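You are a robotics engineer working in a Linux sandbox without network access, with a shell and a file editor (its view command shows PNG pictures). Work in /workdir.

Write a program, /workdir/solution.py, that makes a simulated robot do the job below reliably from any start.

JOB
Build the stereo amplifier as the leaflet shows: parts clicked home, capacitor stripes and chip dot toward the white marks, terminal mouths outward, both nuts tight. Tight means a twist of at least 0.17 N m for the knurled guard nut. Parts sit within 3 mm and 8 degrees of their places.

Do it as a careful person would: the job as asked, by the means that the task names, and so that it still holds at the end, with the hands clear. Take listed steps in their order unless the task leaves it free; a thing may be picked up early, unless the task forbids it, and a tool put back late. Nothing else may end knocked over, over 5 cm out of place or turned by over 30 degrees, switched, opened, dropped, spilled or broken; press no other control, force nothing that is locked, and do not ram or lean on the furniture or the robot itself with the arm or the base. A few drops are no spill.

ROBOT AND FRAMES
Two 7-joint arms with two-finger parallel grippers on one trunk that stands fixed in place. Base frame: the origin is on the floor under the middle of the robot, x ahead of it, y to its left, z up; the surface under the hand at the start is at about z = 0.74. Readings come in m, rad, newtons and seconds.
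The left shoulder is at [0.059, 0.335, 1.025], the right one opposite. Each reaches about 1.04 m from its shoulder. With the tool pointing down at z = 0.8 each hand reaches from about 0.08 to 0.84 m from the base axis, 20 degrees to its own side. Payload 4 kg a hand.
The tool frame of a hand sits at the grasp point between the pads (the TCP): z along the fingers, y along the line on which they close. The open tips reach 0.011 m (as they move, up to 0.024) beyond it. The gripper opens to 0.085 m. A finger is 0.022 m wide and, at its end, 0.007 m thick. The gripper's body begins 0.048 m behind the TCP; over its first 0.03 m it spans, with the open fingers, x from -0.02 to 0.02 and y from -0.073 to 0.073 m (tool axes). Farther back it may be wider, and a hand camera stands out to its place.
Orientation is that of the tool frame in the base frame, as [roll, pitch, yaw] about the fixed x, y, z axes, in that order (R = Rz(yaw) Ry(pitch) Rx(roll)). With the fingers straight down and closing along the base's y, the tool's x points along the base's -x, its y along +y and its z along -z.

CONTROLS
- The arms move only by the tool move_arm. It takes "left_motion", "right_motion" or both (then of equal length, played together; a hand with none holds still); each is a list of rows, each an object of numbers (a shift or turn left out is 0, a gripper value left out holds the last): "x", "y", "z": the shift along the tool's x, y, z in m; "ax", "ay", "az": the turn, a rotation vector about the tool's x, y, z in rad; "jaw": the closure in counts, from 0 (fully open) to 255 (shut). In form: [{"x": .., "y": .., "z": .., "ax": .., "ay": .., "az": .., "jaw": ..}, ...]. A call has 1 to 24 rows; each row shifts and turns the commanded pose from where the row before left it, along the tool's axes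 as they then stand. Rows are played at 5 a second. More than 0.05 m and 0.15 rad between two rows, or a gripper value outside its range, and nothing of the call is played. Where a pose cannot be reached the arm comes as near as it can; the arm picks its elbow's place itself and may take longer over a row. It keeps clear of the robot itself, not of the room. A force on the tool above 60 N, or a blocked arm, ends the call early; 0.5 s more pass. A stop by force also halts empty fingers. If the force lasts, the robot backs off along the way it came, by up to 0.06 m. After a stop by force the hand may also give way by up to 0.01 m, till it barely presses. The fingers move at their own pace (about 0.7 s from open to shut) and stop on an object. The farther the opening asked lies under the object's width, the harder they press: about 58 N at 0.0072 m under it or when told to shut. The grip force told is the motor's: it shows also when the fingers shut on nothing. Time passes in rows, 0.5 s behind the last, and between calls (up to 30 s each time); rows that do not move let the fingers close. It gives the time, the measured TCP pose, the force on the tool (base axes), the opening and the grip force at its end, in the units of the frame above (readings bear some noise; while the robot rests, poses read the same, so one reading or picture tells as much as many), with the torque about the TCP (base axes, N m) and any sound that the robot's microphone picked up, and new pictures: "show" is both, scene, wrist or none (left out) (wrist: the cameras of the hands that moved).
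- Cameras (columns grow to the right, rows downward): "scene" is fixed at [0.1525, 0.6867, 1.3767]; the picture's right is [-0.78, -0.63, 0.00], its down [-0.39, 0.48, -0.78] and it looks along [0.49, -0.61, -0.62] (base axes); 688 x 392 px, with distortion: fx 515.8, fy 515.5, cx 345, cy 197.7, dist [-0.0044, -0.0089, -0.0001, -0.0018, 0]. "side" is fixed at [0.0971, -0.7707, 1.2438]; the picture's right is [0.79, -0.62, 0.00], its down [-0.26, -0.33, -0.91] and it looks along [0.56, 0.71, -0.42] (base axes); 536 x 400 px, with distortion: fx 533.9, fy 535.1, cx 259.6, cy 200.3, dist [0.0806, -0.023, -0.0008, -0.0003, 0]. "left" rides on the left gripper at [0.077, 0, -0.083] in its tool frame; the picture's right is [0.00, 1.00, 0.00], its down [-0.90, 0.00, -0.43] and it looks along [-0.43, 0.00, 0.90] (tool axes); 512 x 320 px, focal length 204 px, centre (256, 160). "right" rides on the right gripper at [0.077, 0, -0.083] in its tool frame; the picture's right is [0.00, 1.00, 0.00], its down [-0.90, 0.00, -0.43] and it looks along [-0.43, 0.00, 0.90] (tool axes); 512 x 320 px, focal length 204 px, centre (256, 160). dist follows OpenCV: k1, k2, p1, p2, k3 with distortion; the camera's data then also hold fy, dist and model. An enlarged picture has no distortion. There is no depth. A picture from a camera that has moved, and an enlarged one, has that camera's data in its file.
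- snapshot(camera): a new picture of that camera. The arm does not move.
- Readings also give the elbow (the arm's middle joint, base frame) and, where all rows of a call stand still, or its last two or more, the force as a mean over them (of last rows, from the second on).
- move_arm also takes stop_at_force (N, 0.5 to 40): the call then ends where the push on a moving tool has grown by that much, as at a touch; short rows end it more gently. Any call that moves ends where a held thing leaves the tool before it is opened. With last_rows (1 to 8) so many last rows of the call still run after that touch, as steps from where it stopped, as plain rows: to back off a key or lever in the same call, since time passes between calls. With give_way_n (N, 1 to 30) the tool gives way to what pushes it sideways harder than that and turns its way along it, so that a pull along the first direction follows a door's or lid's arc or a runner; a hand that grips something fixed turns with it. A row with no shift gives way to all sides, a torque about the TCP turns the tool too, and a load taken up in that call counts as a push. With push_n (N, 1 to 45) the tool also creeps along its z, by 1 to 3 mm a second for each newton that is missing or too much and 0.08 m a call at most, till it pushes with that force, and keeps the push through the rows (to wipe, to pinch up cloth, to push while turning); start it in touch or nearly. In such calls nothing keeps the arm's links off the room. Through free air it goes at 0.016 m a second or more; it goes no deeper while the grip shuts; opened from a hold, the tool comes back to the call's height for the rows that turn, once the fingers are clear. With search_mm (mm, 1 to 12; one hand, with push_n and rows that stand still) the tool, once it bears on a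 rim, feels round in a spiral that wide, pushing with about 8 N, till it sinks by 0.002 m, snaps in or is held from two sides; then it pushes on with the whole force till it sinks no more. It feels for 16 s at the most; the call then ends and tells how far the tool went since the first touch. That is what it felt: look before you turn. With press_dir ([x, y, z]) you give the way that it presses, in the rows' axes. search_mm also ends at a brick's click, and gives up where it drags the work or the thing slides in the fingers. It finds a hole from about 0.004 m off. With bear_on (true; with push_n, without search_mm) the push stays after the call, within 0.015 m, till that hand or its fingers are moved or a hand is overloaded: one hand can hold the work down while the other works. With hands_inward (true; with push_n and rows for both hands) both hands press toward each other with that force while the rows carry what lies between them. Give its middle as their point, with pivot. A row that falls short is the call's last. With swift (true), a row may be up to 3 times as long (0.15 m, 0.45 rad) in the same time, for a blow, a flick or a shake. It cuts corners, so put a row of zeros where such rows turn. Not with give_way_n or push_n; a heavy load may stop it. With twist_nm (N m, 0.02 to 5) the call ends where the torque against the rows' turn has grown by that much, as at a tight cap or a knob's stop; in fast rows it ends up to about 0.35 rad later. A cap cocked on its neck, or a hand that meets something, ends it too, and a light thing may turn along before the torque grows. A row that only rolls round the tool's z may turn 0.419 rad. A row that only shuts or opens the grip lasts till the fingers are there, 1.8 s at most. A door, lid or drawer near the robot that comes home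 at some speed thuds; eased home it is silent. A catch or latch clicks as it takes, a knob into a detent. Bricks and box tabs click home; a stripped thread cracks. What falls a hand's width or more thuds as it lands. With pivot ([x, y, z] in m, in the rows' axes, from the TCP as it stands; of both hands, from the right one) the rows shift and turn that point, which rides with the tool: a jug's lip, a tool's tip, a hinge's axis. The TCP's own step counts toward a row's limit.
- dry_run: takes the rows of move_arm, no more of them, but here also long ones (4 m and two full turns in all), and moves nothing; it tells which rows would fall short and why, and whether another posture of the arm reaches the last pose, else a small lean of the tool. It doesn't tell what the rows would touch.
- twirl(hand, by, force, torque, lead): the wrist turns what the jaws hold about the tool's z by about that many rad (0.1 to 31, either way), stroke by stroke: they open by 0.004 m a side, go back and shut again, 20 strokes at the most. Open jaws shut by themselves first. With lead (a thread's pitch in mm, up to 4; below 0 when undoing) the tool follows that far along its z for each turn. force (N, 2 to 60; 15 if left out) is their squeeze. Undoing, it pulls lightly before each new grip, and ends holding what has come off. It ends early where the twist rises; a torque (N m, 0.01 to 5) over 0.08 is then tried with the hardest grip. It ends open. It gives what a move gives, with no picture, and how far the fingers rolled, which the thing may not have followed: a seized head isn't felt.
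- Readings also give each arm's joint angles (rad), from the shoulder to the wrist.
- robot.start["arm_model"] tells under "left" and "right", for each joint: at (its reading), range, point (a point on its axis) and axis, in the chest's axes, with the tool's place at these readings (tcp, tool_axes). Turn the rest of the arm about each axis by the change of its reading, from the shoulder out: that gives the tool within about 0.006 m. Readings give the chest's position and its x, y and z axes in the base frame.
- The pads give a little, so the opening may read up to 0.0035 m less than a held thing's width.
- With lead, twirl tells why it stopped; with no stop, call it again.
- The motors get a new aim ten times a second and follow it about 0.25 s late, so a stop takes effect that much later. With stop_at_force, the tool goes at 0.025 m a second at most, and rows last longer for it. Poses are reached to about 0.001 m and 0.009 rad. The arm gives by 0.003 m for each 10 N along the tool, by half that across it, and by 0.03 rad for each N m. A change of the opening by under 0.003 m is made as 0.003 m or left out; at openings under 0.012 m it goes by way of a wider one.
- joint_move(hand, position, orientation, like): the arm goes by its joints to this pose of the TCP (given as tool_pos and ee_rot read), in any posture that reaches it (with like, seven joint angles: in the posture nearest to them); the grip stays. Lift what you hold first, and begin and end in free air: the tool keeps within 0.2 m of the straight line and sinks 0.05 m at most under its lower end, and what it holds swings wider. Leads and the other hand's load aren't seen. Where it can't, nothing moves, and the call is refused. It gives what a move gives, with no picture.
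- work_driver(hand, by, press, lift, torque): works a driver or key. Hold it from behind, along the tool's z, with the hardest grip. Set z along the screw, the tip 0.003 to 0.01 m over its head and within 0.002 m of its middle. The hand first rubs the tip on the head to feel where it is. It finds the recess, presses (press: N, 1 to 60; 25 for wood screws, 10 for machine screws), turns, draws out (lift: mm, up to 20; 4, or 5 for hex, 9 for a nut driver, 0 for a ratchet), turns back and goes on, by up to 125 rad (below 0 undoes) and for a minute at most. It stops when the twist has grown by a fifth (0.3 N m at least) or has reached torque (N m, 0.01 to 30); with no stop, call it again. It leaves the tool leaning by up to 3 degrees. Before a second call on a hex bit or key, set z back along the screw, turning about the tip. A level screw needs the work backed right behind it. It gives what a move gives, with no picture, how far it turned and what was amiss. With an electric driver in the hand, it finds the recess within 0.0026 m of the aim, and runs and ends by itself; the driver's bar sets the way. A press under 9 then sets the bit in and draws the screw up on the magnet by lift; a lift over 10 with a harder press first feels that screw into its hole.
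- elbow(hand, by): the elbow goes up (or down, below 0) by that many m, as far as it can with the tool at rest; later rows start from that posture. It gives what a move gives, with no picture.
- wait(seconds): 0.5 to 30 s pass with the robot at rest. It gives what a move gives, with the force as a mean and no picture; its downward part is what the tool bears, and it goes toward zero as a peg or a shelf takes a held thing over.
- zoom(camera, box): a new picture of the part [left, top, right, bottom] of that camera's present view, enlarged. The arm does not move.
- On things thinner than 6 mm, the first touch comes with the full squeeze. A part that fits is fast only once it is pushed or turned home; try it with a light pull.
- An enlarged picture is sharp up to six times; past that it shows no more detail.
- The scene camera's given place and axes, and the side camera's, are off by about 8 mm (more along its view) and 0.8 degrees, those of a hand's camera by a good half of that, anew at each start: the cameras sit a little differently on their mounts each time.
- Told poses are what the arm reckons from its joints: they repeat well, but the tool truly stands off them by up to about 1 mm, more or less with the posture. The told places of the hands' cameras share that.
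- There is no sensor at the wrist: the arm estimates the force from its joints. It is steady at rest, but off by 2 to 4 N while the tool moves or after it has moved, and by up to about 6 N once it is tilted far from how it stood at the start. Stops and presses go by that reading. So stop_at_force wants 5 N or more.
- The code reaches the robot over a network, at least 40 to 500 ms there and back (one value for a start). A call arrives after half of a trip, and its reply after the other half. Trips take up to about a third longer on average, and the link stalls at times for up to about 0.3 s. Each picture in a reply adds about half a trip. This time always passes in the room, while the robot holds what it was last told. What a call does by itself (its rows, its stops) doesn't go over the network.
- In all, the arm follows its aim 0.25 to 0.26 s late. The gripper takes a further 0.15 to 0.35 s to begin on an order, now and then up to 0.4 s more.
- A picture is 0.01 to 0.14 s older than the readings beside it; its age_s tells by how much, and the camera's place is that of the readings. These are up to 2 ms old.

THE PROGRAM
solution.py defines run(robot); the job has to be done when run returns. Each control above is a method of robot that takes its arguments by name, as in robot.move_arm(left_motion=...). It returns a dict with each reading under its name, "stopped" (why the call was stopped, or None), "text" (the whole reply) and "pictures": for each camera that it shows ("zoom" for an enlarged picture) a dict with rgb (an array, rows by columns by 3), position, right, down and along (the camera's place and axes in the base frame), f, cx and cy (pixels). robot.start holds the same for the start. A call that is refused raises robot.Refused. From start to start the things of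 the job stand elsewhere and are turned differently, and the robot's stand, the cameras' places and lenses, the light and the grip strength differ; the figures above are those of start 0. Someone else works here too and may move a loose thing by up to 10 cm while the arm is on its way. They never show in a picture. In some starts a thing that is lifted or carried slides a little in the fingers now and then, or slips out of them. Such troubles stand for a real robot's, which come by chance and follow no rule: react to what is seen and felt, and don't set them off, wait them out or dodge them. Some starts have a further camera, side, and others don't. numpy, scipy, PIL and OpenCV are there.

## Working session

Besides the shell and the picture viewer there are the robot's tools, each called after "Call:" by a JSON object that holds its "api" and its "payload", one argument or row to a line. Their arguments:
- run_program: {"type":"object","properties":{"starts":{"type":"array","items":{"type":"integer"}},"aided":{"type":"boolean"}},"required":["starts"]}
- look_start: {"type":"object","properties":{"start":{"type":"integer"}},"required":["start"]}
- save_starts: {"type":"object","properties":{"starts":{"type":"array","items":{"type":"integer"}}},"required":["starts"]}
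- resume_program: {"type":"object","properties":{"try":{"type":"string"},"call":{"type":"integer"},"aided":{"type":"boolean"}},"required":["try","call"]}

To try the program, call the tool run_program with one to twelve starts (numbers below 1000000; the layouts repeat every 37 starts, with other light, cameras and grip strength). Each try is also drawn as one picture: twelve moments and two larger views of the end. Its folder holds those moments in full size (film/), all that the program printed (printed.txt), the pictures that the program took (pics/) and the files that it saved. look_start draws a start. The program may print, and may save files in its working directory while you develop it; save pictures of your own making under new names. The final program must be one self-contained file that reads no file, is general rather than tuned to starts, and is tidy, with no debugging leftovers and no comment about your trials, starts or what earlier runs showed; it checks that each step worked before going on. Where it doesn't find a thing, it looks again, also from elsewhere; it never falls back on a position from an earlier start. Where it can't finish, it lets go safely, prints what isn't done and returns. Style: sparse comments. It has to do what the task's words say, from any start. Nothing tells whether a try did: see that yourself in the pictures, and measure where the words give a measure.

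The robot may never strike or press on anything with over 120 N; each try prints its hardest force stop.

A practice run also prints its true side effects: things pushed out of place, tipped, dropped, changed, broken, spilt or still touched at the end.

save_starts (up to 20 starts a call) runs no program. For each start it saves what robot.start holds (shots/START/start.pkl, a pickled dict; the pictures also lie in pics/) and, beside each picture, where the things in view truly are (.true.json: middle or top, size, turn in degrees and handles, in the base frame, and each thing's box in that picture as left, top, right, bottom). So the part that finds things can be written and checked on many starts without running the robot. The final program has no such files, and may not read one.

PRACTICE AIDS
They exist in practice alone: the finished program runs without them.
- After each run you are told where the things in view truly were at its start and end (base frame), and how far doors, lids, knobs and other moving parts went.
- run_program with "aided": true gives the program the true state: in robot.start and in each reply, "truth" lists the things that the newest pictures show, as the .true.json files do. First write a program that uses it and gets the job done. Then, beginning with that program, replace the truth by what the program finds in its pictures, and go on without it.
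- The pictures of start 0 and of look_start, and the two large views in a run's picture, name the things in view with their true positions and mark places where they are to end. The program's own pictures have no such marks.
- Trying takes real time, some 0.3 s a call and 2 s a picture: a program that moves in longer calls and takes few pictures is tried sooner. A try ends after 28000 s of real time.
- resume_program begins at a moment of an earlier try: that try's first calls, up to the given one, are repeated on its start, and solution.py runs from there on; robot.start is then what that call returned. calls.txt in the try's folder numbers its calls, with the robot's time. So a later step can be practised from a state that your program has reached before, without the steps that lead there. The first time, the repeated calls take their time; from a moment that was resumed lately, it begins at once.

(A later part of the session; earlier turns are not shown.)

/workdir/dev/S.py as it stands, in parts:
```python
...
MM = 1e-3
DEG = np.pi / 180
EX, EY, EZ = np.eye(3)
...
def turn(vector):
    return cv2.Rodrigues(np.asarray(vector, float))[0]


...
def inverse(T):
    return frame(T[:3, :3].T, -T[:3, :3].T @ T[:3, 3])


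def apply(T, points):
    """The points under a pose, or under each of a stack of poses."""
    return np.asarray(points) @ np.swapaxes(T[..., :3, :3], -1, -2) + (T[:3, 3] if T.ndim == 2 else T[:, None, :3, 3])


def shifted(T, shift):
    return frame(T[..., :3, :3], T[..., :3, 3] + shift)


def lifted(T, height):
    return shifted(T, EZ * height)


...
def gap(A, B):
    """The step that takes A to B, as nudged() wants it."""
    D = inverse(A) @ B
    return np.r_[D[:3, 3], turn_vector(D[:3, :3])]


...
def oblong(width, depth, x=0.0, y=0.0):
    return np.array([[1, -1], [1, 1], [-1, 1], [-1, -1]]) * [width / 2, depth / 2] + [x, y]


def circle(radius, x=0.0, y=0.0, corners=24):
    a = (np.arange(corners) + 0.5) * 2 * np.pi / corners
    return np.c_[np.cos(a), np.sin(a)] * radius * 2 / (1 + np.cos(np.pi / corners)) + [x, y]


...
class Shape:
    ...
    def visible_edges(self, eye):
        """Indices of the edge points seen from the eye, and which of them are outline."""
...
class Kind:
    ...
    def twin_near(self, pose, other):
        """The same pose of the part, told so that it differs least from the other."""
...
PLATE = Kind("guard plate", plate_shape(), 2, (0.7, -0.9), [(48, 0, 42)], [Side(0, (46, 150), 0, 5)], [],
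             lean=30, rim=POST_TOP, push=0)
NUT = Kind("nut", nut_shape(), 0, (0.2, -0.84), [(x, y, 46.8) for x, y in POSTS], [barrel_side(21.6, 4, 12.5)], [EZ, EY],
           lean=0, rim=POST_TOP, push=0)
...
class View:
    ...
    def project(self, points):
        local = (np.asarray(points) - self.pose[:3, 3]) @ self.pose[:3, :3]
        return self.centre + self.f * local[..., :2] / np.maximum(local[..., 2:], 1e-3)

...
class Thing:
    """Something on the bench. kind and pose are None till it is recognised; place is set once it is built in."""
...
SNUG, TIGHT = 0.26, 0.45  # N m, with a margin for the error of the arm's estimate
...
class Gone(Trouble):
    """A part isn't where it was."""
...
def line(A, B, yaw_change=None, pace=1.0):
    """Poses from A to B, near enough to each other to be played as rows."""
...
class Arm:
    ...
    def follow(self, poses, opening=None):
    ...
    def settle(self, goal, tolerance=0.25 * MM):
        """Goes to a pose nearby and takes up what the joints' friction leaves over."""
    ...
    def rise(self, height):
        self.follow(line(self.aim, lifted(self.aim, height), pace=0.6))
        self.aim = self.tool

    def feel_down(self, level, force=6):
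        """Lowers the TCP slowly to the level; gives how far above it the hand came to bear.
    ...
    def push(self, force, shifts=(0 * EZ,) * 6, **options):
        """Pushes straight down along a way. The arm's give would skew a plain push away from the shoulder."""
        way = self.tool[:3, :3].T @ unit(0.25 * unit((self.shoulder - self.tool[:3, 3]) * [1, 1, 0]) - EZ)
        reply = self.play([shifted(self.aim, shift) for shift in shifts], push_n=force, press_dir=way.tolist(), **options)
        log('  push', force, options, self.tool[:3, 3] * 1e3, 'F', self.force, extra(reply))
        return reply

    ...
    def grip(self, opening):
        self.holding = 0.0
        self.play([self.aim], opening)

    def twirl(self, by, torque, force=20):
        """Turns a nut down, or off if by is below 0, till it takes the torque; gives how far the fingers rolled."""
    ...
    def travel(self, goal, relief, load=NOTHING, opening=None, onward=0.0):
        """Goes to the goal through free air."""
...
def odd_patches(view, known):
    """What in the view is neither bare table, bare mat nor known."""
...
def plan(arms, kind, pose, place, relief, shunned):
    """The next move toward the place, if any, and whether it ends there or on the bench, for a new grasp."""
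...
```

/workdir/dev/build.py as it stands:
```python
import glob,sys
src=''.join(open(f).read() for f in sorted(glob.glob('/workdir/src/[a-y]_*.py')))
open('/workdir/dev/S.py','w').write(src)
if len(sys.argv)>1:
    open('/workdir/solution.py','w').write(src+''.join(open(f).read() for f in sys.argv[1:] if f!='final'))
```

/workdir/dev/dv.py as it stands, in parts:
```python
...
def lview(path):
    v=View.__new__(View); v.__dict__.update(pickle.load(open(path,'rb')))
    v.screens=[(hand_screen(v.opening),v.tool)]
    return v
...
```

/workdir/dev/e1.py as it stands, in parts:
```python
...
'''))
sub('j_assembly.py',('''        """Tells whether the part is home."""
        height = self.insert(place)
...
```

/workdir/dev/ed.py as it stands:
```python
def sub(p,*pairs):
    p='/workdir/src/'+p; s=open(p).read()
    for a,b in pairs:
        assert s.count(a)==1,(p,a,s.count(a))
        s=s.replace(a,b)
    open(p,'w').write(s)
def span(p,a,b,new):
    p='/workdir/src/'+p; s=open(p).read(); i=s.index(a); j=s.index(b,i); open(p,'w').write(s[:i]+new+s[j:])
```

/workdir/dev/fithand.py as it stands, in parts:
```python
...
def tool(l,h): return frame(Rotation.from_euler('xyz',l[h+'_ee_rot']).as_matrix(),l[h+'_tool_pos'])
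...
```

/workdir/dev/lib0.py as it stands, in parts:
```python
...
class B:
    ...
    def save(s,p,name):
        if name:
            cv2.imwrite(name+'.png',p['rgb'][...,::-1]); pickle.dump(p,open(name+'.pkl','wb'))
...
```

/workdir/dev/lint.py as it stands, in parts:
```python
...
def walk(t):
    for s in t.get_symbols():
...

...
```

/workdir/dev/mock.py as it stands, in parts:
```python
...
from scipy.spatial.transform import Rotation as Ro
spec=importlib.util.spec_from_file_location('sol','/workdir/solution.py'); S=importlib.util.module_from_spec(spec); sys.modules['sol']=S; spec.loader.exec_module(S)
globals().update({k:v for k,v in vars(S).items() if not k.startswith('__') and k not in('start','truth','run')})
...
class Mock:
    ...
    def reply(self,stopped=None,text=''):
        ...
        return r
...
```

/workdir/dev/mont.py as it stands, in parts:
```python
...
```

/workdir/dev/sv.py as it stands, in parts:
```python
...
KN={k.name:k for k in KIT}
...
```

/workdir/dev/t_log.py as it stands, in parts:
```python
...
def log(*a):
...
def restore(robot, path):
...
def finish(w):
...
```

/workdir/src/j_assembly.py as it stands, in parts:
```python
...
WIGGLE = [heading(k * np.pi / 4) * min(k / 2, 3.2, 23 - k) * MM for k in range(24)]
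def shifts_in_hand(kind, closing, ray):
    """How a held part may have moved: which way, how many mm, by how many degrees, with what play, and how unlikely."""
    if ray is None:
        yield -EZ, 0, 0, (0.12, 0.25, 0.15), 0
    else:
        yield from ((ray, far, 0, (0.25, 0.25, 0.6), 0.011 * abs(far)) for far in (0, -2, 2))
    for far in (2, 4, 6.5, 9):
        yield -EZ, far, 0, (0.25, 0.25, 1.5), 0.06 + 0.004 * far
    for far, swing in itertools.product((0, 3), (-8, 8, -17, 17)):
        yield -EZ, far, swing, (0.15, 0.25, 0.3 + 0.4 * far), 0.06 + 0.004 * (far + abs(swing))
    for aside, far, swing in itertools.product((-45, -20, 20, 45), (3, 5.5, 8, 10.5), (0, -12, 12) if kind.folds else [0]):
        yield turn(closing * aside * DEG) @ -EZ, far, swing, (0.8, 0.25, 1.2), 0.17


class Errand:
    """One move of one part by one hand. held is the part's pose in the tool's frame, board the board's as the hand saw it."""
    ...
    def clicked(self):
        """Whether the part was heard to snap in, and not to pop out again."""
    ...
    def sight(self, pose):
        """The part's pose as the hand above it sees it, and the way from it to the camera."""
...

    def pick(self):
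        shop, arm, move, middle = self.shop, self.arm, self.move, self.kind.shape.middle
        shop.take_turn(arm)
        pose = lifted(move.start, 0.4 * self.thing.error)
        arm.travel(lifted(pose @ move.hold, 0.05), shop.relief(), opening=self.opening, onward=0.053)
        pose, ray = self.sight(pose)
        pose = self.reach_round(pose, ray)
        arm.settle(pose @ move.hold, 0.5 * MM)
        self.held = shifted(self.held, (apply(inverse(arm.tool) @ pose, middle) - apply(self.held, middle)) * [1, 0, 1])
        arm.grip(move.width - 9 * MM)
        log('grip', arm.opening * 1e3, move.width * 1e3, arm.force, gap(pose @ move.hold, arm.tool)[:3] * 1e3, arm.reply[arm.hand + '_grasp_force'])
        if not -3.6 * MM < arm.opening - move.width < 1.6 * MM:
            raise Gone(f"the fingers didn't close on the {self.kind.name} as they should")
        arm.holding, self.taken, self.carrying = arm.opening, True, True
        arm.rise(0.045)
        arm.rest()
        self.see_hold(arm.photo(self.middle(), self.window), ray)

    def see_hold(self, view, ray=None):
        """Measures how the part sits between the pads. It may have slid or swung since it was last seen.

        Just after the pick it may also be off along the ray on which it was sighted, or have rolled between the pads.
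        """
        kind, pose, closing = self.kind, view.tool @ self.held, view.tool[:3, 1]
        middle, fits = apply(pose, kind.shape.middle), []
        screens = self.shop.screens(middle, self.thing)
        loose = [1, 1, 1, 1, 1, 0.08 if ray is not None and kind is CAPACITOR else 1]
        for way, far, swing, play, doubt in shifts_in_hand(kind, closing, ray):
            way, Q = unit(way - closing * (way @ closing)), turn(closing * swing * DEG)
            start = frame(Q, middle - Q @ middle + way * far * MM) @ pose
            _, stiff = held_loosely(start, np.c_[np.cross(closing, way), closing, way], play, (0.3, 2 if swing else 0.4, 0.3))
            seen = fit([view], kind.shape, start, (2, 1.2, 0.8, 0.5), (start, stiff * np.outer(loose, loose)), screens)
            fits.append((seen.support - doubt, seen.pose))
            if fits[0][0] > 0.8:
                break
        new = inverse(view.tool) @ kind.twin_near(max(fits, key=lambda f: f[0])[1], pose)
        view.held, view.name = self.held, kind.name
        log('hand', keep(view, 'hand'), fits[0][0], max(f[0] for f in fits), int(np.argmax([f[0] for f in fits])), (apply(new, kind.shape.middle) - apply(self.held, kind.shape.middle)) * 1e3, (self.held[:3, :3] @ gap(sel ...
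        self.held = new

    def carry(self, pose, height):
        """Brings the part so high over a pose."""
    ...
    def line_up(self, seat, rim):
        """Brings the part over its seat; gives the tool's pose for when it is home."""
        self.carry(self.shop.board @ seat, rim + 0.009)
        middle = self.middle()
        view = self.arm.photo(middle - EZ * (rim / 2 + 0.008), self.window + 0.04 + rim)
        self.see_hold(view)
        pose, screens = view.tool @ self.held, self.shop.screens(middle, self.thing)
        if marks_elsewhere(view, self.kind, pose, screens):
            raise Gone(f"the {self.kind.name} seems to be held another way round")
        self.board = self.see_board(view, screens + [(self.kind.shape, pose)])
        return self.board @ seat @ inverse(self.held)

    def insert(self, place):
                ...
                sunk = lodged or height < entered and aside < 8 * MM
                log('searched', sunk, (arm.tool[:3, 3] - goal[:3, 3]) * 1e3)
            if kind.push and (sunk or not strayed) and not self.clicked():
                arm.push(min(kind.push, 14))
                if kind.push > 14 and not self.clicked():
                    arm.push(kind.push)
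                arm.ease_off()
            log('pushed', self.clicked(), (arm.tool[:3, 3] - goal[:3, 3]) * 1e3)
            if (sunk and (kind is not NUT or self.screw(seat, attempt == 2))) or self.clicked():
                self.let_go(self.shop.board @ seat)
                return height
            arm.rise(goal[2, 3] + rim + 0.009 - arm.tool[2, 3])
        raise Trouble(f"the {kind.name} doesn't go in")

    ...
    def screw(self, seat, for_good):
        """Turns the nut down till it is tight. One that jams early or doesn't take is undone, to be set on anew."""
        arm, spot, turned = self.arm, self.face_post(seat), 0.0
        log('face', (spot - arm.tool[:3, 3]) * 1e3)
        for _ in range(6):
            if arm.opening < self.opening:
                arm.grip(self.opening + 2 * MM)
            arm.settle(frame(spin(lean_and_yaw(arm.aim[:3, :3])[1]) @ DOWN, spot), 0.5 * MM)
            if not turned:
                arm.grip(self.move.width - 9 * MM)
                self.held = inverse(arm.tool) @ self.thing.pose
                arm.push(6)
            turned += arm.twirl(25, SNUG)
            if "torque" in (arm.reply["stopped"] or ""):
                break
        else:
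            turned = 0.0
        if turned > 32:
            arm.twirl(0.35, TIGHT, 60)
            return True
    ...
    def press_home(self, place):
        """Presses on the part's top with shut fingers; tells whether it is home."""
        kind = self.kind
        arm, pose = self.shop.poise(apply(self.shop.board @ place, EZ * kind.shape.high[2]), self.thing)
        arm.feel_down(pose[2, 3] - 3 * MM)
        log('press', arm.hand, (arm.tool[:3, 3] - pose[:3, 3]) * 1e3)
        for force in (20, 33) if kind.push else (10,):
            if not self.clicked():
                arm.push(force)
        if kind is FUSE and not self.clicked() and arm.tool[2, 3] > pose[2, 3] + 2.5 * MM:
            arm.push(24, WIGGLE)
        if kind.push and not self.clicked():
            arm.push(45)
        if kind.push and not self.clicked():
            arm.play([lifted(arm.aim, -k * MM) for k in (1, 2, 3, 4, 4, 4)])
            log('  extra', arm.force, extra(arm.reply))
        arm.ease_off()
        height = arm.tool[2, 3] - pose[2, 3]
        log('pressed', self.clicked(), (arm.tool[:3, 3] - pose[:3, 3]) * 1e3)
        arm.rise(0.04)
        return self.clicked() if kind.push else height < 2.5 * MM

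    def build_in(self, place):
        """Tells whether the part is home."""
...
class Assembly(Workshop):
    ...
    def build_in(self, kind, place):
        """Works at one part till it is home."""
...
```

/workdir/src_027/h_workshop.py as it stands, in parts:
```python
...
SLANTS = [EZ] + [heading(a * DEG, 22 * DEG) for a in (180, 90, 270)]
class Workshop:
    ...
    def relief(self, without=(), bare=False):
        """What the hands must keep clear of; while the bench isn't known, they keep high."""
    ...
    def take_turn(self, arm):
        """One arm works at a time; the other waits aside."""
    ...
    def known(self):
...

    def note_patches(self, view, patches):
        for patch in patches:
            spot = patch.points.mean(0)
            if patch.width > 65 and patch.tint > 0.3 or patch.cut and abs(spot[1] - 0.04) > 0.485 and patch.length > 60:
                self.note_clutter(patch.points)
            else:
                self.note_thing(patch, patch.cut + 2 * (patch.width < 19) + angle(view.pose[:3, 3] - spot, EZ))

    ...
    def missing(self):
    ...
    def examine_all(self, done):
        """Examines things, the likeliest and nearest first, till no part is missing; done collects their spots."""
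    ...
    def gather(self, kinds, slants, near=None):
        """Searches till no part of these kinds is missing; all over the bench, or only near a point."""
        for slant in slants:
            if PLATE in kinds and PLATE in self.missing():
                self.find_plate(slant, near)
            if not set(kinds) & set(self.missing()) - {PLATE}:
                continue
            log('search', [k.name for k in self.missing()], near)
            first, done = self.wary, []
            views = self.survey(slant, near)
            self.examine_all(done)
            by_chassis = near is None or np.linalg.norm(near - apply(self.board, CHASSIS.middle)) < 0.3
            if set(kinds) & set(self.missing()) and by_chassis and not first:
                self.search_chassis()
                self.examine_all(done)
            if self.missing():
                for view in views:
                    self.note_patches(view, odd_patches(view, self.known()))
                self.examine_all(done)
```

```bash
cd /workdir/dev; cat > q.py <<'EOF'
from ed import *
sub('j_assembly.py',
('''        yield turn(closing * aside * DEG) @ -EZ, far, swing, (0.8, 0.25, 1.2), 0.17
''','''        yield turn(closing * aside * DEG) @ -EZ, far, swing, (0.8, 0.25, 1.2), 0.17
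    for aside, far in itertools.product((-115, -90, -68, 68, 90, 115, 180), (3, 5.5, 8, 10.5)):
        yield turn(closing * aside * DEG) @ -EZ, far, 0, (0.9, 0.25, 1.2), 0.24
'''),
('''        """Measures how the part sits between the pads. It may have slid or swung since it was last seen.

        Just after the pick it may also be off along the ray on which it was sighted, or have rolled between the pads.
''','''        """Measures how the part sits between the pads, and tells whether it made it out. It may have slid or swung.

        Just after the pick it may also be off along the ray on which it was sighted, or have rolled between the pads.
'''),
('''        new = inverse(view.tool) @ kind.twin_near(max(fits, key=lambda f: f[0])[1], pose)
''','''        support, best = max(fits, key=lambda f: f[0])
        new = inverse(view.tool) @ kind.twin_near(best, pose)
'''),
('''        self.held = new
''','''        self.held = new
        return support > 0.27
'''),
('''        self.see_hold(view)
        pose, screens''','''        if not self.see_hold(view):
            raise Gone(f"the {self.kind.name} isn't to be made out between the fingers")
        pose, screens'''),
('''            if (sunk and (kind is not NUT or self.screw(seat, attempt == 2))) or self.clicked():
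''','''            if (sunk and (kind is not NUT or height > 0.5 * MM and self.screw(seat, attempt == 2))) or self.clicked():
'''),
('''                arm.grip(self.move.width - 9 * MM)
                self.held = inverse(arm.tool) @ self.thing.pose
''','''                self.close()
                self.held = inverse(arm.tool) @ self.thing.pose
'''),
('''        arm.grip(move.width - 9 * MM)
        log('grip', arm.opening * 1e3, move.width * 1e3, arm.force, gap(pose @ move.hold, arm.tool)[:3] * 1e3, arm.reply[arm.hand + '_grasp_force'])
        if not -3.6 * MM < arm.opening - move.width < 1.6 * MM:
            raise Gone(f"the fingers didn't close on the {self.kind.name} as they should")
''','''        self.close()
'''),
('''    def pick(self):
''','''    def close(self):
        arm, width = self.arm, self.move.width
        arm.grip(width - 9 * MM)
        log('grip', arm.opening * 1e3, width * 1e3, arm.force, arm.reply[arm.hand + '_grasp_force'])
        if not -3.6 * MM < arm.opening - width < 1.6 * MM:
            raise Gone(f"the fingers didn't close on the {self.kind.name} as they should")

    def pick(self):
'''),
('''            arm.push(24, WIGGLE)
''','''            arm.push(28, WIGGLE + np.linspace(0 * EZ, arm.force * [1, 1, 0] * 0.4 * MM, len(WIGGLE)))
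'''))
sub('h_workshop.py',
('''    def note_patches(self, view, patches):
''','''    def search_plate(self):
        """What has fallen onto the guard plate is lost in its outline, so the plate is examined all along."""
        for plate in [thing for thing in self.things if thing.kind is PLATE and thing.place is not None]:
            for y in np.linspace(-97, 97, 8):
                spot = apply(plate.pose, np.array([0, y, 11]) * MM)
                self.things.append(Thing(spot, spot[:2] + oblong(20, 20) * MM))

    def note_patches(self, view, patches):
'''),
('''                    self.note_patches(view, odd_patches(view, self.known()))
                self.examine_all(done)
''','''                    self.note_patches(view, odd_patches(view, self.known()))
                self.examine_all(done)
            if set(kinds) & set(self.missing()) and by_chassis and slant is slants[1]:
                self.search_plate()
                self.examine_all(done)
'''))
EOF
python3 q.py; grep -n "gather(\|gather," ../src/*.py; cat > t_res.py <<'EOF'


def run(robot):
    w = restore(robot, '/workdir/runs/023_start68/p18.ck')
    thing = [t for t in w.things if t.kind is NUT and t.spot[1] < 0][0]; place = thing.place
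    move, last = plan(w.arms, NUT, thing.pose, thing.pose, w.relief([thing]), [])
    e = Errand(w, thing, move); arm = move.arm; w.take_turn(arm)
    arm.travel(lifted(move.start @ move.hold, 0.05), w.relief(), opening=e.opening, onward=0.053)
    pose, ray = e.sight(move.start); arm.settle(lifted(pose @ move.hold, .02)); arm.settle(lifted(pose @ move.hold, .002), 0.5 * MM)
    arm.twirl(-1, 1.0, 60)
    for _ in range(6):
        if arm.twirl(-25, TIGHT) == 0 or arm.opening < move.width + 2 * MM: break
    log('undone', arm.opening * 1e3)
    arm.holding = arm.opening; arm.rise(0.025)
    arm.follow(line(arm.aim, shifted(arm.aim, np.array([4, 38, 0]) * MM)))
    arm.feel_down(0.06); arm.grip(e.opening); arm.rise(0.05)
    log('DROPPED'); w.things.remove(thing)
    w.gather([NUT], SLANTS[:2], thing.spot)
    w.build_in(NUT, place); finish(w)
EOF
python3 build.py t_log.py t_res.py; python3 lint.py; cat > q.py <<'EOF'
from rl import *
import sv,S
OUT=[]
S.log=lambda *a:OUT.append(a); S.keep=lambda *a:''
class Sh:
    def screens(s,*a): return []
for d,n in [('028_start87','hand_036'),('028_start83','hand_033'),('027_start81','hand_028'),('022_start57','hand_056'),('027_start82','hand_027'),('023_start68','hand_023'),('028_start85','hand_023')]:
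    v=lview(f'/workdir/runs/{d}/{n}.pkl'); e=Errand.__new__(Errand); e.kind=sv.KN[v.name]; e.held=v.held; e.shop=Sh(); e.thing=None; e.arm=v
    print(d,v.name,e.see_hold(v),OUT[-1][2:])
EOF
python3 q.py
```

```text
../src/h_workshop.py:320:    def gather(self, kinds, slants, near=None):
../src/j_assembly.py:370:        self.gather([kind], SLANTS)
../src/j_assembly.py:406:        self.gather([t.kind for t in lost if t], SLANTS[:2], near)
../src/j_assembly.py:444:        persist(self.gather, KIT, SLANTS[:2])
unused globals ['_calls', 'build', 'run', 'traceback']
unused methods []
unused attrs []
long lines [946, 1587, 1612, 1664, 1744, 1787, 1846, 2018, 2085, 2125, 2235, 2345, 2445, 2446, 2451, 2453, 2456, 2461, 2462] lines 2494
028_start87 nut True (0.20364301069716007, 0.5382778635812281, 56, array([-1.9,  0.1, -9.4]), np.float64(0.06047258087432805), 19.8)
028_start83 capacitor True (0.3221499428117614, 0.3231520784330596, 85, array([-0.2, -0.1, -2.8]), np.float64(0.11418835098568879), 22.1)
027_start81 capacitor True (0.3099685946484204, 0.370931673225697, 61, array([-1.5,  0. , -1.7]), np.float64(-0.6585563934540898), 22.0)
022_start57 tone knob True (0.28382862376009177, 0.3386815415549487, 13, array([-0.8, -0.1, -1.6]), np.float64(-0.059766550768505025), 20.8)
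027_start82 fuse True (0.28736852934903, 0.43348811114022623, 3, array([2.5, 0.6, 6.8]), np.float64(-0.02540592922661198), 5.1000000000000005)
023_start68 capacitor True (0.39465310961803757, 0.39465310961803757, 0, array([-0.4, -0. , -0.3]), np.float64(0.4135459249457586), 21.6)
028_start85 capacitor True (0.3918846304600704, 0.4337974851689188, 6, array([-0.4,  0.5,  0.4]), np.float64(10.020435032162043), 21.6)
```

```bash
cd /workdir/dev; grep -A7 "hand_035" ../runs/028_start87/log.txt | cut -c1-160; cat sv.py | head -30; cat > q.py <<'EOF'
from rl import *
import sv,S
from PIL import Image
S.log=lambda *a:print(a[2:]); S.keep=lambda *a:''
class Sh:
    def screens(s,*a): return []
ims=[]
for n in ('hand_035','hand_036'):
    v=lview(f'/workdir/runs/028_start87/{n}.pkl'); e=Errand.__new__(Errand); e.kind=sv.KN[v.name]; e.held=v.held; e.shop=Sh(); e.thing=None; e.arm=v
    print(v.held[:3,3]*1e3); e.see_hold(v); print(e.held[:3,3]*1e3)
    im=np.ascontiguousarray(v.rgb.astype(np.uint8)); im=cv2.resize(im,None,fx=2,fy=2,interpolation=cv2.INTER_CUBIC)
    pose=v.tool@e.held; idx,_=e.kind.shape.visible_edges(apply(inverse(pose),v.pose[:3,3]))
    P=v.project(apply(pose,e.kind.shape.edge[idx]))*2+.5
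    for p in P: cv2.circle(im,tuple(int(round(x)) for x in p),1,(255,0,0),-1)
    c=P.mean(0).astype(int); ims.append(im[max(c[1]-220,0):max(c[1]-220,0)+400,c[0]-220:c[0]+220])
Image.fromarray(np.hstack([i[:min(len(j) for j in ims)] for i in ims])).save('/tmp/a.png')
EOF
python3 q.py
```

```text
[2449] hand hand_035 0.78 0.78 0 [-0.3 -0.3 -0.5] 0.12 20.50
[2450]     go right 23 0 True [ 0.9  0.6  0.3  2.  -0.3  0.6 -1.3] -0.16
[2459]     went [ 0.2  0.8 -0.2  1.2  0.2  1.1  1.1] 0.18
[2462] hand hand_036 0.20 0.20 15 [-5.9  0.1  4.7] -0.07 19.80
[2462]   doubles [-8.8]
[2462] board 0.82 199 [-0.1 -1.   1. ] [-0.1 -0.1 -0.1] 0.00
[2473]    feel 1.38 [ 0.3 -0.5  1.3] False
[2473] touch [ 0.   0.2 -2.6] rim 12.20 [ 0.3 -0.5  1.3]
"""sv.py RUN name... : draw saved sight/hand/seated views with the stored pose"""
from dv import *
from mont import mont
import sys
KN={k.name:k for k in KIT}
def tile(path,r=.035):
    v=lview(path)
    if not hasattr(v,'name'): return [v.rgb[...,::-1]]
    k=KN[v.name]; pose=v.tool@v.held if 'hand_' in path else v.held; c=apply(pose,k.shape.middle); r=max(r,1.3*k.shape.radius)
    return [cv2.resize(draw(v,I,2,(c,r),.8),(300,300),interpolation=cv2.INTER_AREA) for I in ([],[(k.shape,pose)])]
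if __name__=='__main__':
    T=[];N=[]
    for a in sys.argv[1:]:
        if 'start' in a: run=a
        else:
            t=tile(f'/workdir/runs/{run}/{a}.pkl'); T+=t; N+=[run[4:]+' '+a]*len(t)
    mont(T,'/tmp/a.png',4 if T[0].shape[1]==300 else 3,300 if T[0].shape[1]==300 else 420,1,names=N)
[-0.3  0.  26.9]
(0.741033026478313, 0.741033026478313, 0, array([-0.3, -0.3, -0.3]), np.float64(0.4922236401685378), 20.5)
[-0.6 -0.3 26.6]
[-0.6 -0.3 26.4]
(0.20364301069716007, 0.5382778635812281, 56, array([-1.9,  0.1, -9.4]), np.float64(0.06047258087432805), 19.8)
[-2.5 -0.2 17. ]
```

View /tmp/a.png

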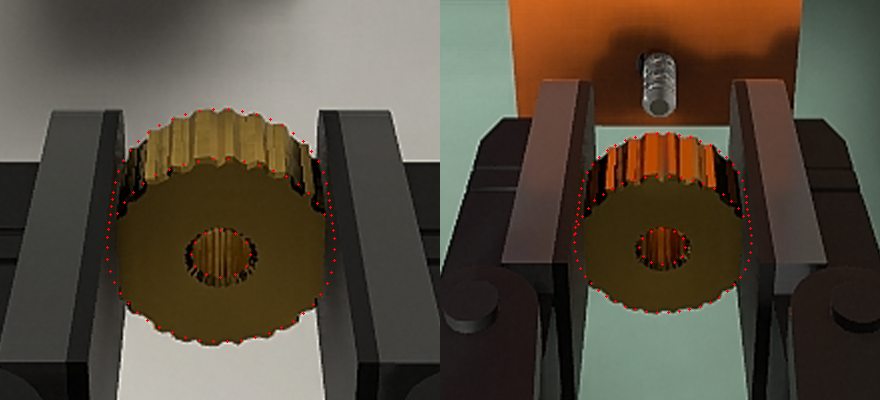

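```bash
cd /workdir/dev; cat > q.py <<'EOF'
from ed import *
sub('j_assembly.py',
('fits.append((seen.support - doubt, seen.pose))','fits.append((seen.support - doubt, doubt, seen.pose))'),
('support, best = max(fits','support, doubt, best = max(fits'),
('return support > 0.27','return support > 0.27 and doubt < 0.2'),
('and tells whether it made it out. It may have slid or swung.','where it may have slid or swung; tells whether that is sure.'),
("isn't to be made out between the fingers","has moved too far between the fingers"))
EOF
python3 q.py; python3 build.py t_log.py t_res.py
```

```text
(no output)
```

Call:
{"api": "resume_program", "payload": {
  "try": "023_start68",
  "call": 1133
}}

```text
start 68: the program ran to its end; ended at 3051 s after 642 calls; force stops 0; side effects: none; picture: runs/029_start68/film.png
truly, at the start (base frame, m): amplifier chassis middle [0.571, 0.05, 0.787], turned -90.0 degrees; spacer sleeve middle [0.726, -0.235, 0.769], turned 37.0 degrees; spacer sleeve middle [0.504, -0.352, 0.761], turned 82.0 degrees; heat sink middle [0.591, 0.303, 0.759], turned 169.0 degrees; guard plate middle [0.706, 0.05, 0.762], turned -90.0 degrees; amplifier chip middle [0.704, 0.221, 0.754], turned 126.0 degrees; relay middle [0.692, 0.43, 0.751], turned -103.0 degrees; blade fuse middle [0.792, 0.305, 0.743], turned 17.0 degrees; smoothing capacitor middle [0.514, 0.487, 0.751], turned -94.0 degrees; output choke middle [0.652, 0.276, 0.755], turned 5.0 degrees; terminal block middle [0.737, -0.112, 0.755], turned -114.0 degrees; small tone knob middle [0.722, -0.314, 0.756], turned 29.0 degrees; knurled guard nut middle [0.707, -0.404, 0.746], turned 49.0 degrees; smoothing capacitor middle [0.776, 0.405, 0.751], turned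 -159.0 degrees; output choke middle [0.707, 0.337, 0.755], turned 26.0 degrees; terminal block middle [0.444, 0.107, 0.747], turned 135.0 degrees
truly, at the end (base frame, m): amplifier chassis middle [0.571, 0.05, 0.787], turned -90.0 degrees; spacer sleeve middle [0.619, 0.101, 0.789], turned 116.0 degrees; spacer sleeve middle [0.618, -0.093, 0.789], turned -157.0 degrees; heat sink middle [0.619, 0.004, 0.794], turned -90.0 degrees; guard plate middle [0.618, 0.003, 0.812], turned -90.0 degrees; amplifier chip middle [0.619, 0.004, 0.777], turned -90.0 degrees; relay middle [0.571, 0.005, 0.778], turned 90.0 degrees; blade fuse middle [0.571, 0.088, 0.778], turned 90.0 degrees; smoothing capacitor middle [0.619, -0.057, 0.787], turned -90.0 degrees; output choke middle [0.571, 0.047, 0.777], turned -180.0 degrees; terminal block middle [0.571, -0.085, 0.779], turned -90.0 degrees; small tone knob middle [0.521, 0.029, 0.783], turned 20.0 degrees; knurled guard nut middle [0.619, -0.093, 0.821], turned 3.0 degrees; smoothing capacitor middle [0.619, 0.065, 0.787], turned -90.0 degrees; output choke middle [0.571, -0.037, 0.777], turned -180.0 degrees; terminal block middle [0.521, -0.085, 0.779], turned -90.0 degrees
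doubts []
```

```bash
cd /workdir; grep -v " go \|went\|doubles\|feel" runs/029_start68/log.txt | cut -c1-150 | awk '!/exam|changed/ || / nut 0\.[6-9]/' | head -70; grep -c exam runs/029_start68/log.txt
```

```text
[2632] sight sight_001 0.82 38.68 [-0.2 -1.6  0. ] [-0.  -0.   4.9]
[2656] twirl [ 50.  -98.   75.9] [-0.7  0.8 -0.9] 32.10 fingers rolled: -0.995 | strokes: 1
[2784] twirl [ 49.  -96.8  78. ] [-0.2  0.4 -1.6] 32.40 fingers rolled: -13.614 | strokes: 5
[2921] twirl [ 48.2 -97.4  79.2] [-1.5  0.8 -0.8] 31.20 fingers rolled: -12.566 | strokes: 5
[3032] twirl [ 48.7 -97.6  85.5] [-1.   1.4 -1.7] 20.40 fingers rolled: -12.566 | strokes: 5 | stopped: it has come off its thread and is still held
[3032] undone 20.40
[3047] DROPPED
[3047] search ['nut'] [ 0.  -0.1  0.1]
[3050] sv [ 0.1 -0.1 -0. ] 0.58 sv_001
[3053] sv [ 0.1  0.  -0. ] 0.03 sv_002
[3104] exam [ 17.3 136.    6. ] close_011 nut 0.60 7.06 7.06
[3117] exam [-39.3  71.2   6. ] close_015 nut 0.74 13.27 7.59
[3142] exam [-38.8  22.    6. ] close_021 nut 0.78 14.89 14.89
[3164] search ['nut'] [ 0.  -0.1  0.1]
[3168] sv [ 0.1  0.  -0. ] 0.03 sv_003
[3170] sv [ 0.  -0.2 -0. ] 0.48 sv_004
[3173] sv [ 0.1 -0.1 -0. ] 0.04 sv_005
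[3334] exam [ 48.  -41.6  53. ] close_065 nut 0.77 32.11 32.11
[3334] == PLAN nut right 0 0 3.03 True [ 51.5 -60.3  54.9] [ 48.  -97.   46.8]
[3338] sight sight_002 0.42 -9.50 [ 2.9 -0.7  0. ] [-0.  -0.   0.7]
[3338] TROUBLE Gone the nut isn't where it was [ 52.9 -61.3 126.5]
[3338] search ['nut'] [ 0.1 -0.1  0.1]
[3341] sv [ 0.1 -0.1 -0. ] 0.47 sv_006
[3343] sv [-0.  -0.1 -0. ] 0.02 sv_007
[3431] exam [-39.3  22.1   6. ] close_087 nut 0.64 -252.24 -252.24
[3450] search ['nut'] [ 0.1 -0.1  0.1]
[3452] sv [ 0.1 -0.1 -0. ] 0.47 sv_008
[3456] sv [ 0.1  0.1 -0. ] 0.03 sv_009
[3506] exam [-40.2  71.2   6. ] close_102 nut 0.83 17.22 12.00
[3566] exam [ 48.  -41.6  53. ] close_120 nut 0.83 41.19 34.95
[3570] exam [ 51.7 -60.7  54.2] close_121 nut 0.79 34.51 34.51
[3570] == PLAN nut right 0 0 3.03 True [ 51.5 -60.1  55. ] [ 48.  -97.   46.8]
[3572] sight sight_003 0.76 32.73 [-0.  -0.4 -0. ] [-0.   0.   4.2]
[3577] down 4.84 [0.  0.5 0.4] [-1.5  1.4 -0.1]
[3584] grip 21.60 21.60 [-0.3  0.7 -1. ] 56.00
[3588] hand hand_001 0.76 0.76 0 [ 0.4 -0.2  2. ] -0.30 21.60
[3595] hand hand_002 0.77 0.77 0 [ 0.  -0.   0.1] 0.10 20.40
[3595] board 0.76 196 [-0.6 -1.   0.6] [ 0.   0.  -0.1] 0.00
[3608] touch [0.7 0.2 3.7] rim 12.20 [-0.9  0.4 -0.4]
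[3608] pushed False [0.7 0.2 3.7]
[3610] board 0.73 167 [-0.5 -1.2  0.7] [-0.  -0.  -0.1] 0.00
[3610] face [-0.9  0.2 -2.9]
[3616] grip 20.40 21.60 [ 1.2  2.3 -0.9] 57.20
[3622]   push 6 {} [ 48.3 -97.8  77.5] F [2.  2.  4.7] 
[3775] twirl [ 48.3 -96.7  76.6] [-2.3  1.2 -0.9] 30.30 fingers rolled: 16.93 | strokes: 6
[3906] twirl [ 47.6 -97.   76.3] [-1.3  1.1 -1. ] 31.20 fingers rolled: 15.708 | strokes: 6
[3984] twirl [ 48.2 -97.2  77.8] [ 0.   0.4 -1.9] 31.20 fingers rolled: 5.149 | strokes: 4 | stopped: the twist at the wrist rose to the torque asked 
[4014] twirl [ 48.3 -97.5  77.8] [-1.9 -0.5 -1.8] 32.40 fingers rolled: 0.349 | strokes: 1
[4016] DOUBTS []
[4019] END
121
```

```bash
cd /workdir; python3 dev/sv.py 029_start68 sight_002 sight_003
```

```text
(no output)
```

View /tmp/a.png

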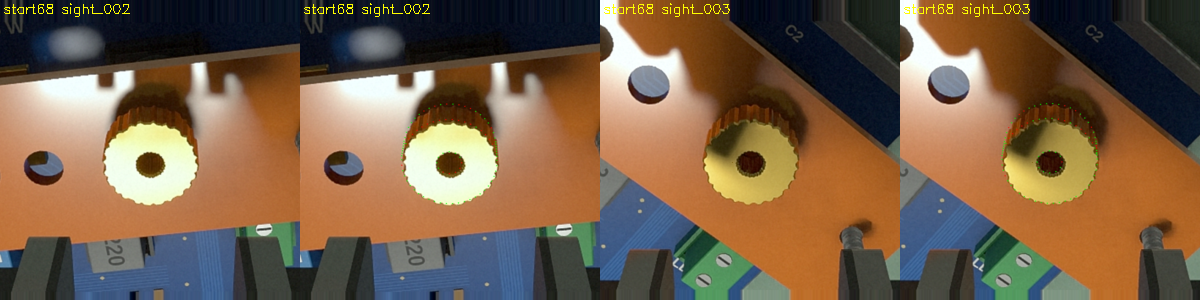

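```bash
cd /workdir; grep -n "log(\|keep(\|extra(\|\.held, view\|\.name = " src/*.py | grep -v "^[^:]*:[0-9]*: *log(.*)$" | cut -c1-190; grep -n "log(.*; \|; log(\|; keep" src/*.py | cut -c1-150; cat src/a_geometry.py | head -40
```

```text
src/e_arm.py:87:        if 'heard' in reply.get('text', ''): log('HEARD', self.hand, extra(reply))
src/e_arm.py:148:            if "fall short" in text: log('SHORT', self.hand, len(poses), self.strain(np.array(poses)).max(), self.swivel(), self.joints, re.sub(r'row (\d+, )+', 'row ', text
src/f_survey.py:20:    return min(found, key=lambda f: np.abs(np.log((f[1] / MM + 1) / size)).sum())
src/f_survey.py:34:    colours = np.log(colours + 6.0)
src/f_survey.py:123:    return patches_of(view, change > 1.16, searched, np.log(change), 0.006)
src/f_survey.py:145:    tint = np.log(image / light[..., None])
src/g_recognise.py:157:    return np.clip(np.log(light[0] / light[1:].max()) / 0.5, 0, 1)
src/h_workshop.py:117:                keep(finger_view, f'fin_{arm.hand}')
src/h_workshop.py:130:        for _, view in self.references: keep(view, 'ref')
src/h_workshop.py:195:                keep(view, 'again')
src/j_assembly.py:52:        view.held, view.name = pose, kind.name
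src/j_assembly.py:105:        kind, pose, closing = self.kind, view.tool @ self.held, view.tool[:3, 1]
src/j_assembly.py:119:        view.held, view.name = self.held, kind.name
src/j_assembly.py:269:            views[-1].held, views[-1].name = seen.pose, kind.name
src/h_workshop.py:111:            log('cal', arm.hand, yaw, seen.support); keep(view, f'cal_{arm.hand}_{len(sightings)}')
"""Builds the stereo amplifier of the leaflet with two arms and their hand cameras."""
import contextlib
import functools
import itertools
import re
from collections import namedtuple

import cv2
import numpy as np
from scipy.optimize import least_squares
from scipy.spatial.transform import Rotation

MM = 1e-3
DEG = np.pi / 180
EX, EY, EZ = np.eye(3)
HANDS = ("left", "right")


# ---------------------------------------------------------------- geometry

def unit(v):
    return v / np.maximum(np.linalg.norm(v, axis=-1, keepdims=True), 1e-12)


def turn(vector):
    return cv2.Rodrigues(np.asarray(vector, float))[0]


def turn_vector(R):
    return Rotation.from_matrix(R).as_rotvec()


def turn_onto(a, b):
    """The shortest turn that takes direction a to direction b."""
    axis = np.cross(a, b)
    if np.linalg.norm(axis) < 1e-9:
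        axis = np.cross(a, EX if abs(a[0]) < 0.9 else EY)
    return turn(unit(axis) * angle(a, b))
```

```bash
cd /workdir/dev; cat > build.py <<'EOF'
import glob,sys,ast
src=''.join(open(f).read() for f in sorted(glob.glob('/workdir/src/[a-y]_*.py')))
open('/workdir/dev/S.py','w').write(src)
def debug(n):
    if isinstance(n,ast.Expr): return isinstance(n.value,ast.Call) and getattr(n.value.func,'id','') in ('log','keep')
    if isinstance(n,(ast.If,ast.For)): return all(map(debug,n.body)) and not n.orelse
    if isinstance(n,ast.Assign): return ast.unparse(n.targets[0]).replace('(','').replace(')','') in ('view.held, view.name','views[-1].held, views[-1].name')
def stripped(src):
    drop=set()
    for n in ast.walk(ast.parse(src)):
        if isinstance(n,ast.stmt) and debug(n): drop|=set(range(n.lineno,n.end_lineno+1))
    return ''.join(l for k,l in enumerate(src.splitlines(True),1) if k not in drop and not l.rstrip().endswith('#D'))
fin=stripped(src); open('/workdir/dev/final.py','w').write(fin)
for f in ast.walk(ast.parse(fin)):
    if isinstance(f,ast.FunctionDef):
        names=[n for n in ast.walk(f) if isinstance(n,ast.Name)]
        un={n.id for n in names if isinstance(n.ctx,ast.Store)}|{a.arg for a in f.args.args}
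        un-={n.id for n in names if isinstance(n.ctx,ast.Load)}|{'_','self'}
        if un: print('unused in',f.name,un)
print('final: lines',fin.count('\n'),'long',[k for k,l in enumerate(fin.split('\n'),1) if len(l)>132])
if len(sys.argv)>1:
    open('/workdir/solution.py','w').write(fin if sys.argv[1]=='final' else src+''.join(open(f).read() for f in sys.argv[1:]))
EOF
python3 build.py; grep -n "[^.]log(\|keep(\|extra(" final.py; grep -n "def solve_mount" -A42 final.py
```

```text
unused in calibrate {'misses'}
unused in see_board {'point'}
final: lines 2391 long [1821]
1182:def solve_mount(sightings, finger_view, fingers, mount):
1183-    """The camera's true place on its hand, and the board's pose, that explain all sightings."""
1184-    def misses(x):
1185-        X, board = nudged(mount, x[:6]), nudged(sightings[0][1].pose, x[6:])
1186-        rows = [gap(board, view.told @ X @ inverse(view.pose) @ seen.pose) / np.repeat([0.5 * MM, 0.002], 3)
1187-                for view, seen in sightings]
1188-        hand = finger_view.told @ X @ inverse(finger_view.pose) @ fingers.pose
1189-        rows.append(gap(finger_view.tool, hand) / np.repeat([0.15 * MM, 0.01], 3))
1190-        return np.concatenate(rows + [board[:2, 2] / 0.002])
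1191-
1192-    solved = least_squares(misses, np.zeros(12), x_scale=1e-3, loss="soft_l1")
1193-    return nudged(mount, solved.x[:6]), nudged(sightings[0][1].pose, solved.x[6:]), solved.fun
1194-
1195-
1196-def fit_plate(views):
1197-    """The guard plate from two views, however it lies."""
1198-    (low, other_low), (high, other_high) = ([orange_patch(view, level)[0] for view in views] for level in (0, 0.05))
1199-    apart, rate = (low - other_low)[:2, 3], (high - other_high - low + other_low)[:2, 3]
1200-    guess = orange_patch(views[0], np.clip(-0.05 * apart @ rate / (rate @ rate + 1e-9), TABLE, 0.05))[0]
1201-    fits = []
1202-    for along, pitch, roll in itertools.product((0, -10, 10), (0, -7, 7), (0, -15, 15)):
1203-        start = guess @ frame(turn(np.array([pitch, roll, 0]) * DEG), np.array([0, along, -3]) * MM)
1204-        fits.append(fit(views, PLATE.shape, start, (6, 4, 2.5, 1.5, 1, 0.7), slack=0.3 * MM))
1205-        if fits[-1].support > 0.75:
1206-            break
1207-    return max(fits, key=lambda f: f.support)
1208-
1209-
1210-def fit_leaflet(views):
1211-    starts = [frame(p=[x, y, TABLE + 0.002]) for x in (0.198, 0.21) for y in np.arange(0.001, 0.1, 0.015)]
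1212-    fits = [fit(views, LEAFLET, T, (10, 6, 4, 3), (T, stiffness([0.01, 0.01, 1e-4], [1e-4, 0.001, 0.01]))) for T in starts]
1213-    return max(fits, key=lambda f: f.support)
1214-
1215-
1216-Patch = namedtuple("Patch", "points width length cut tint")
1217-
1218-
1219-def patches_of(view, odd, searched, stain, level):
1220-    """The odd pixels as patches on a level, with their sizes in mm; small lumps are split off sprawling ones."""
1221-    scale = view.scale(view.onto_level(view.size / 2, level)) * MM
1222-    odd = cv2.morphologyEx((odd & searched).astype(np.uint8), cv2.MORPH_CLOSE, disc(5 * scale))
1223-    border = cv2.erode(searched.astype(np.uint8), disc(2), borderValue=0) == 0
1224-    outlines = list(outlines_of(odd))
```

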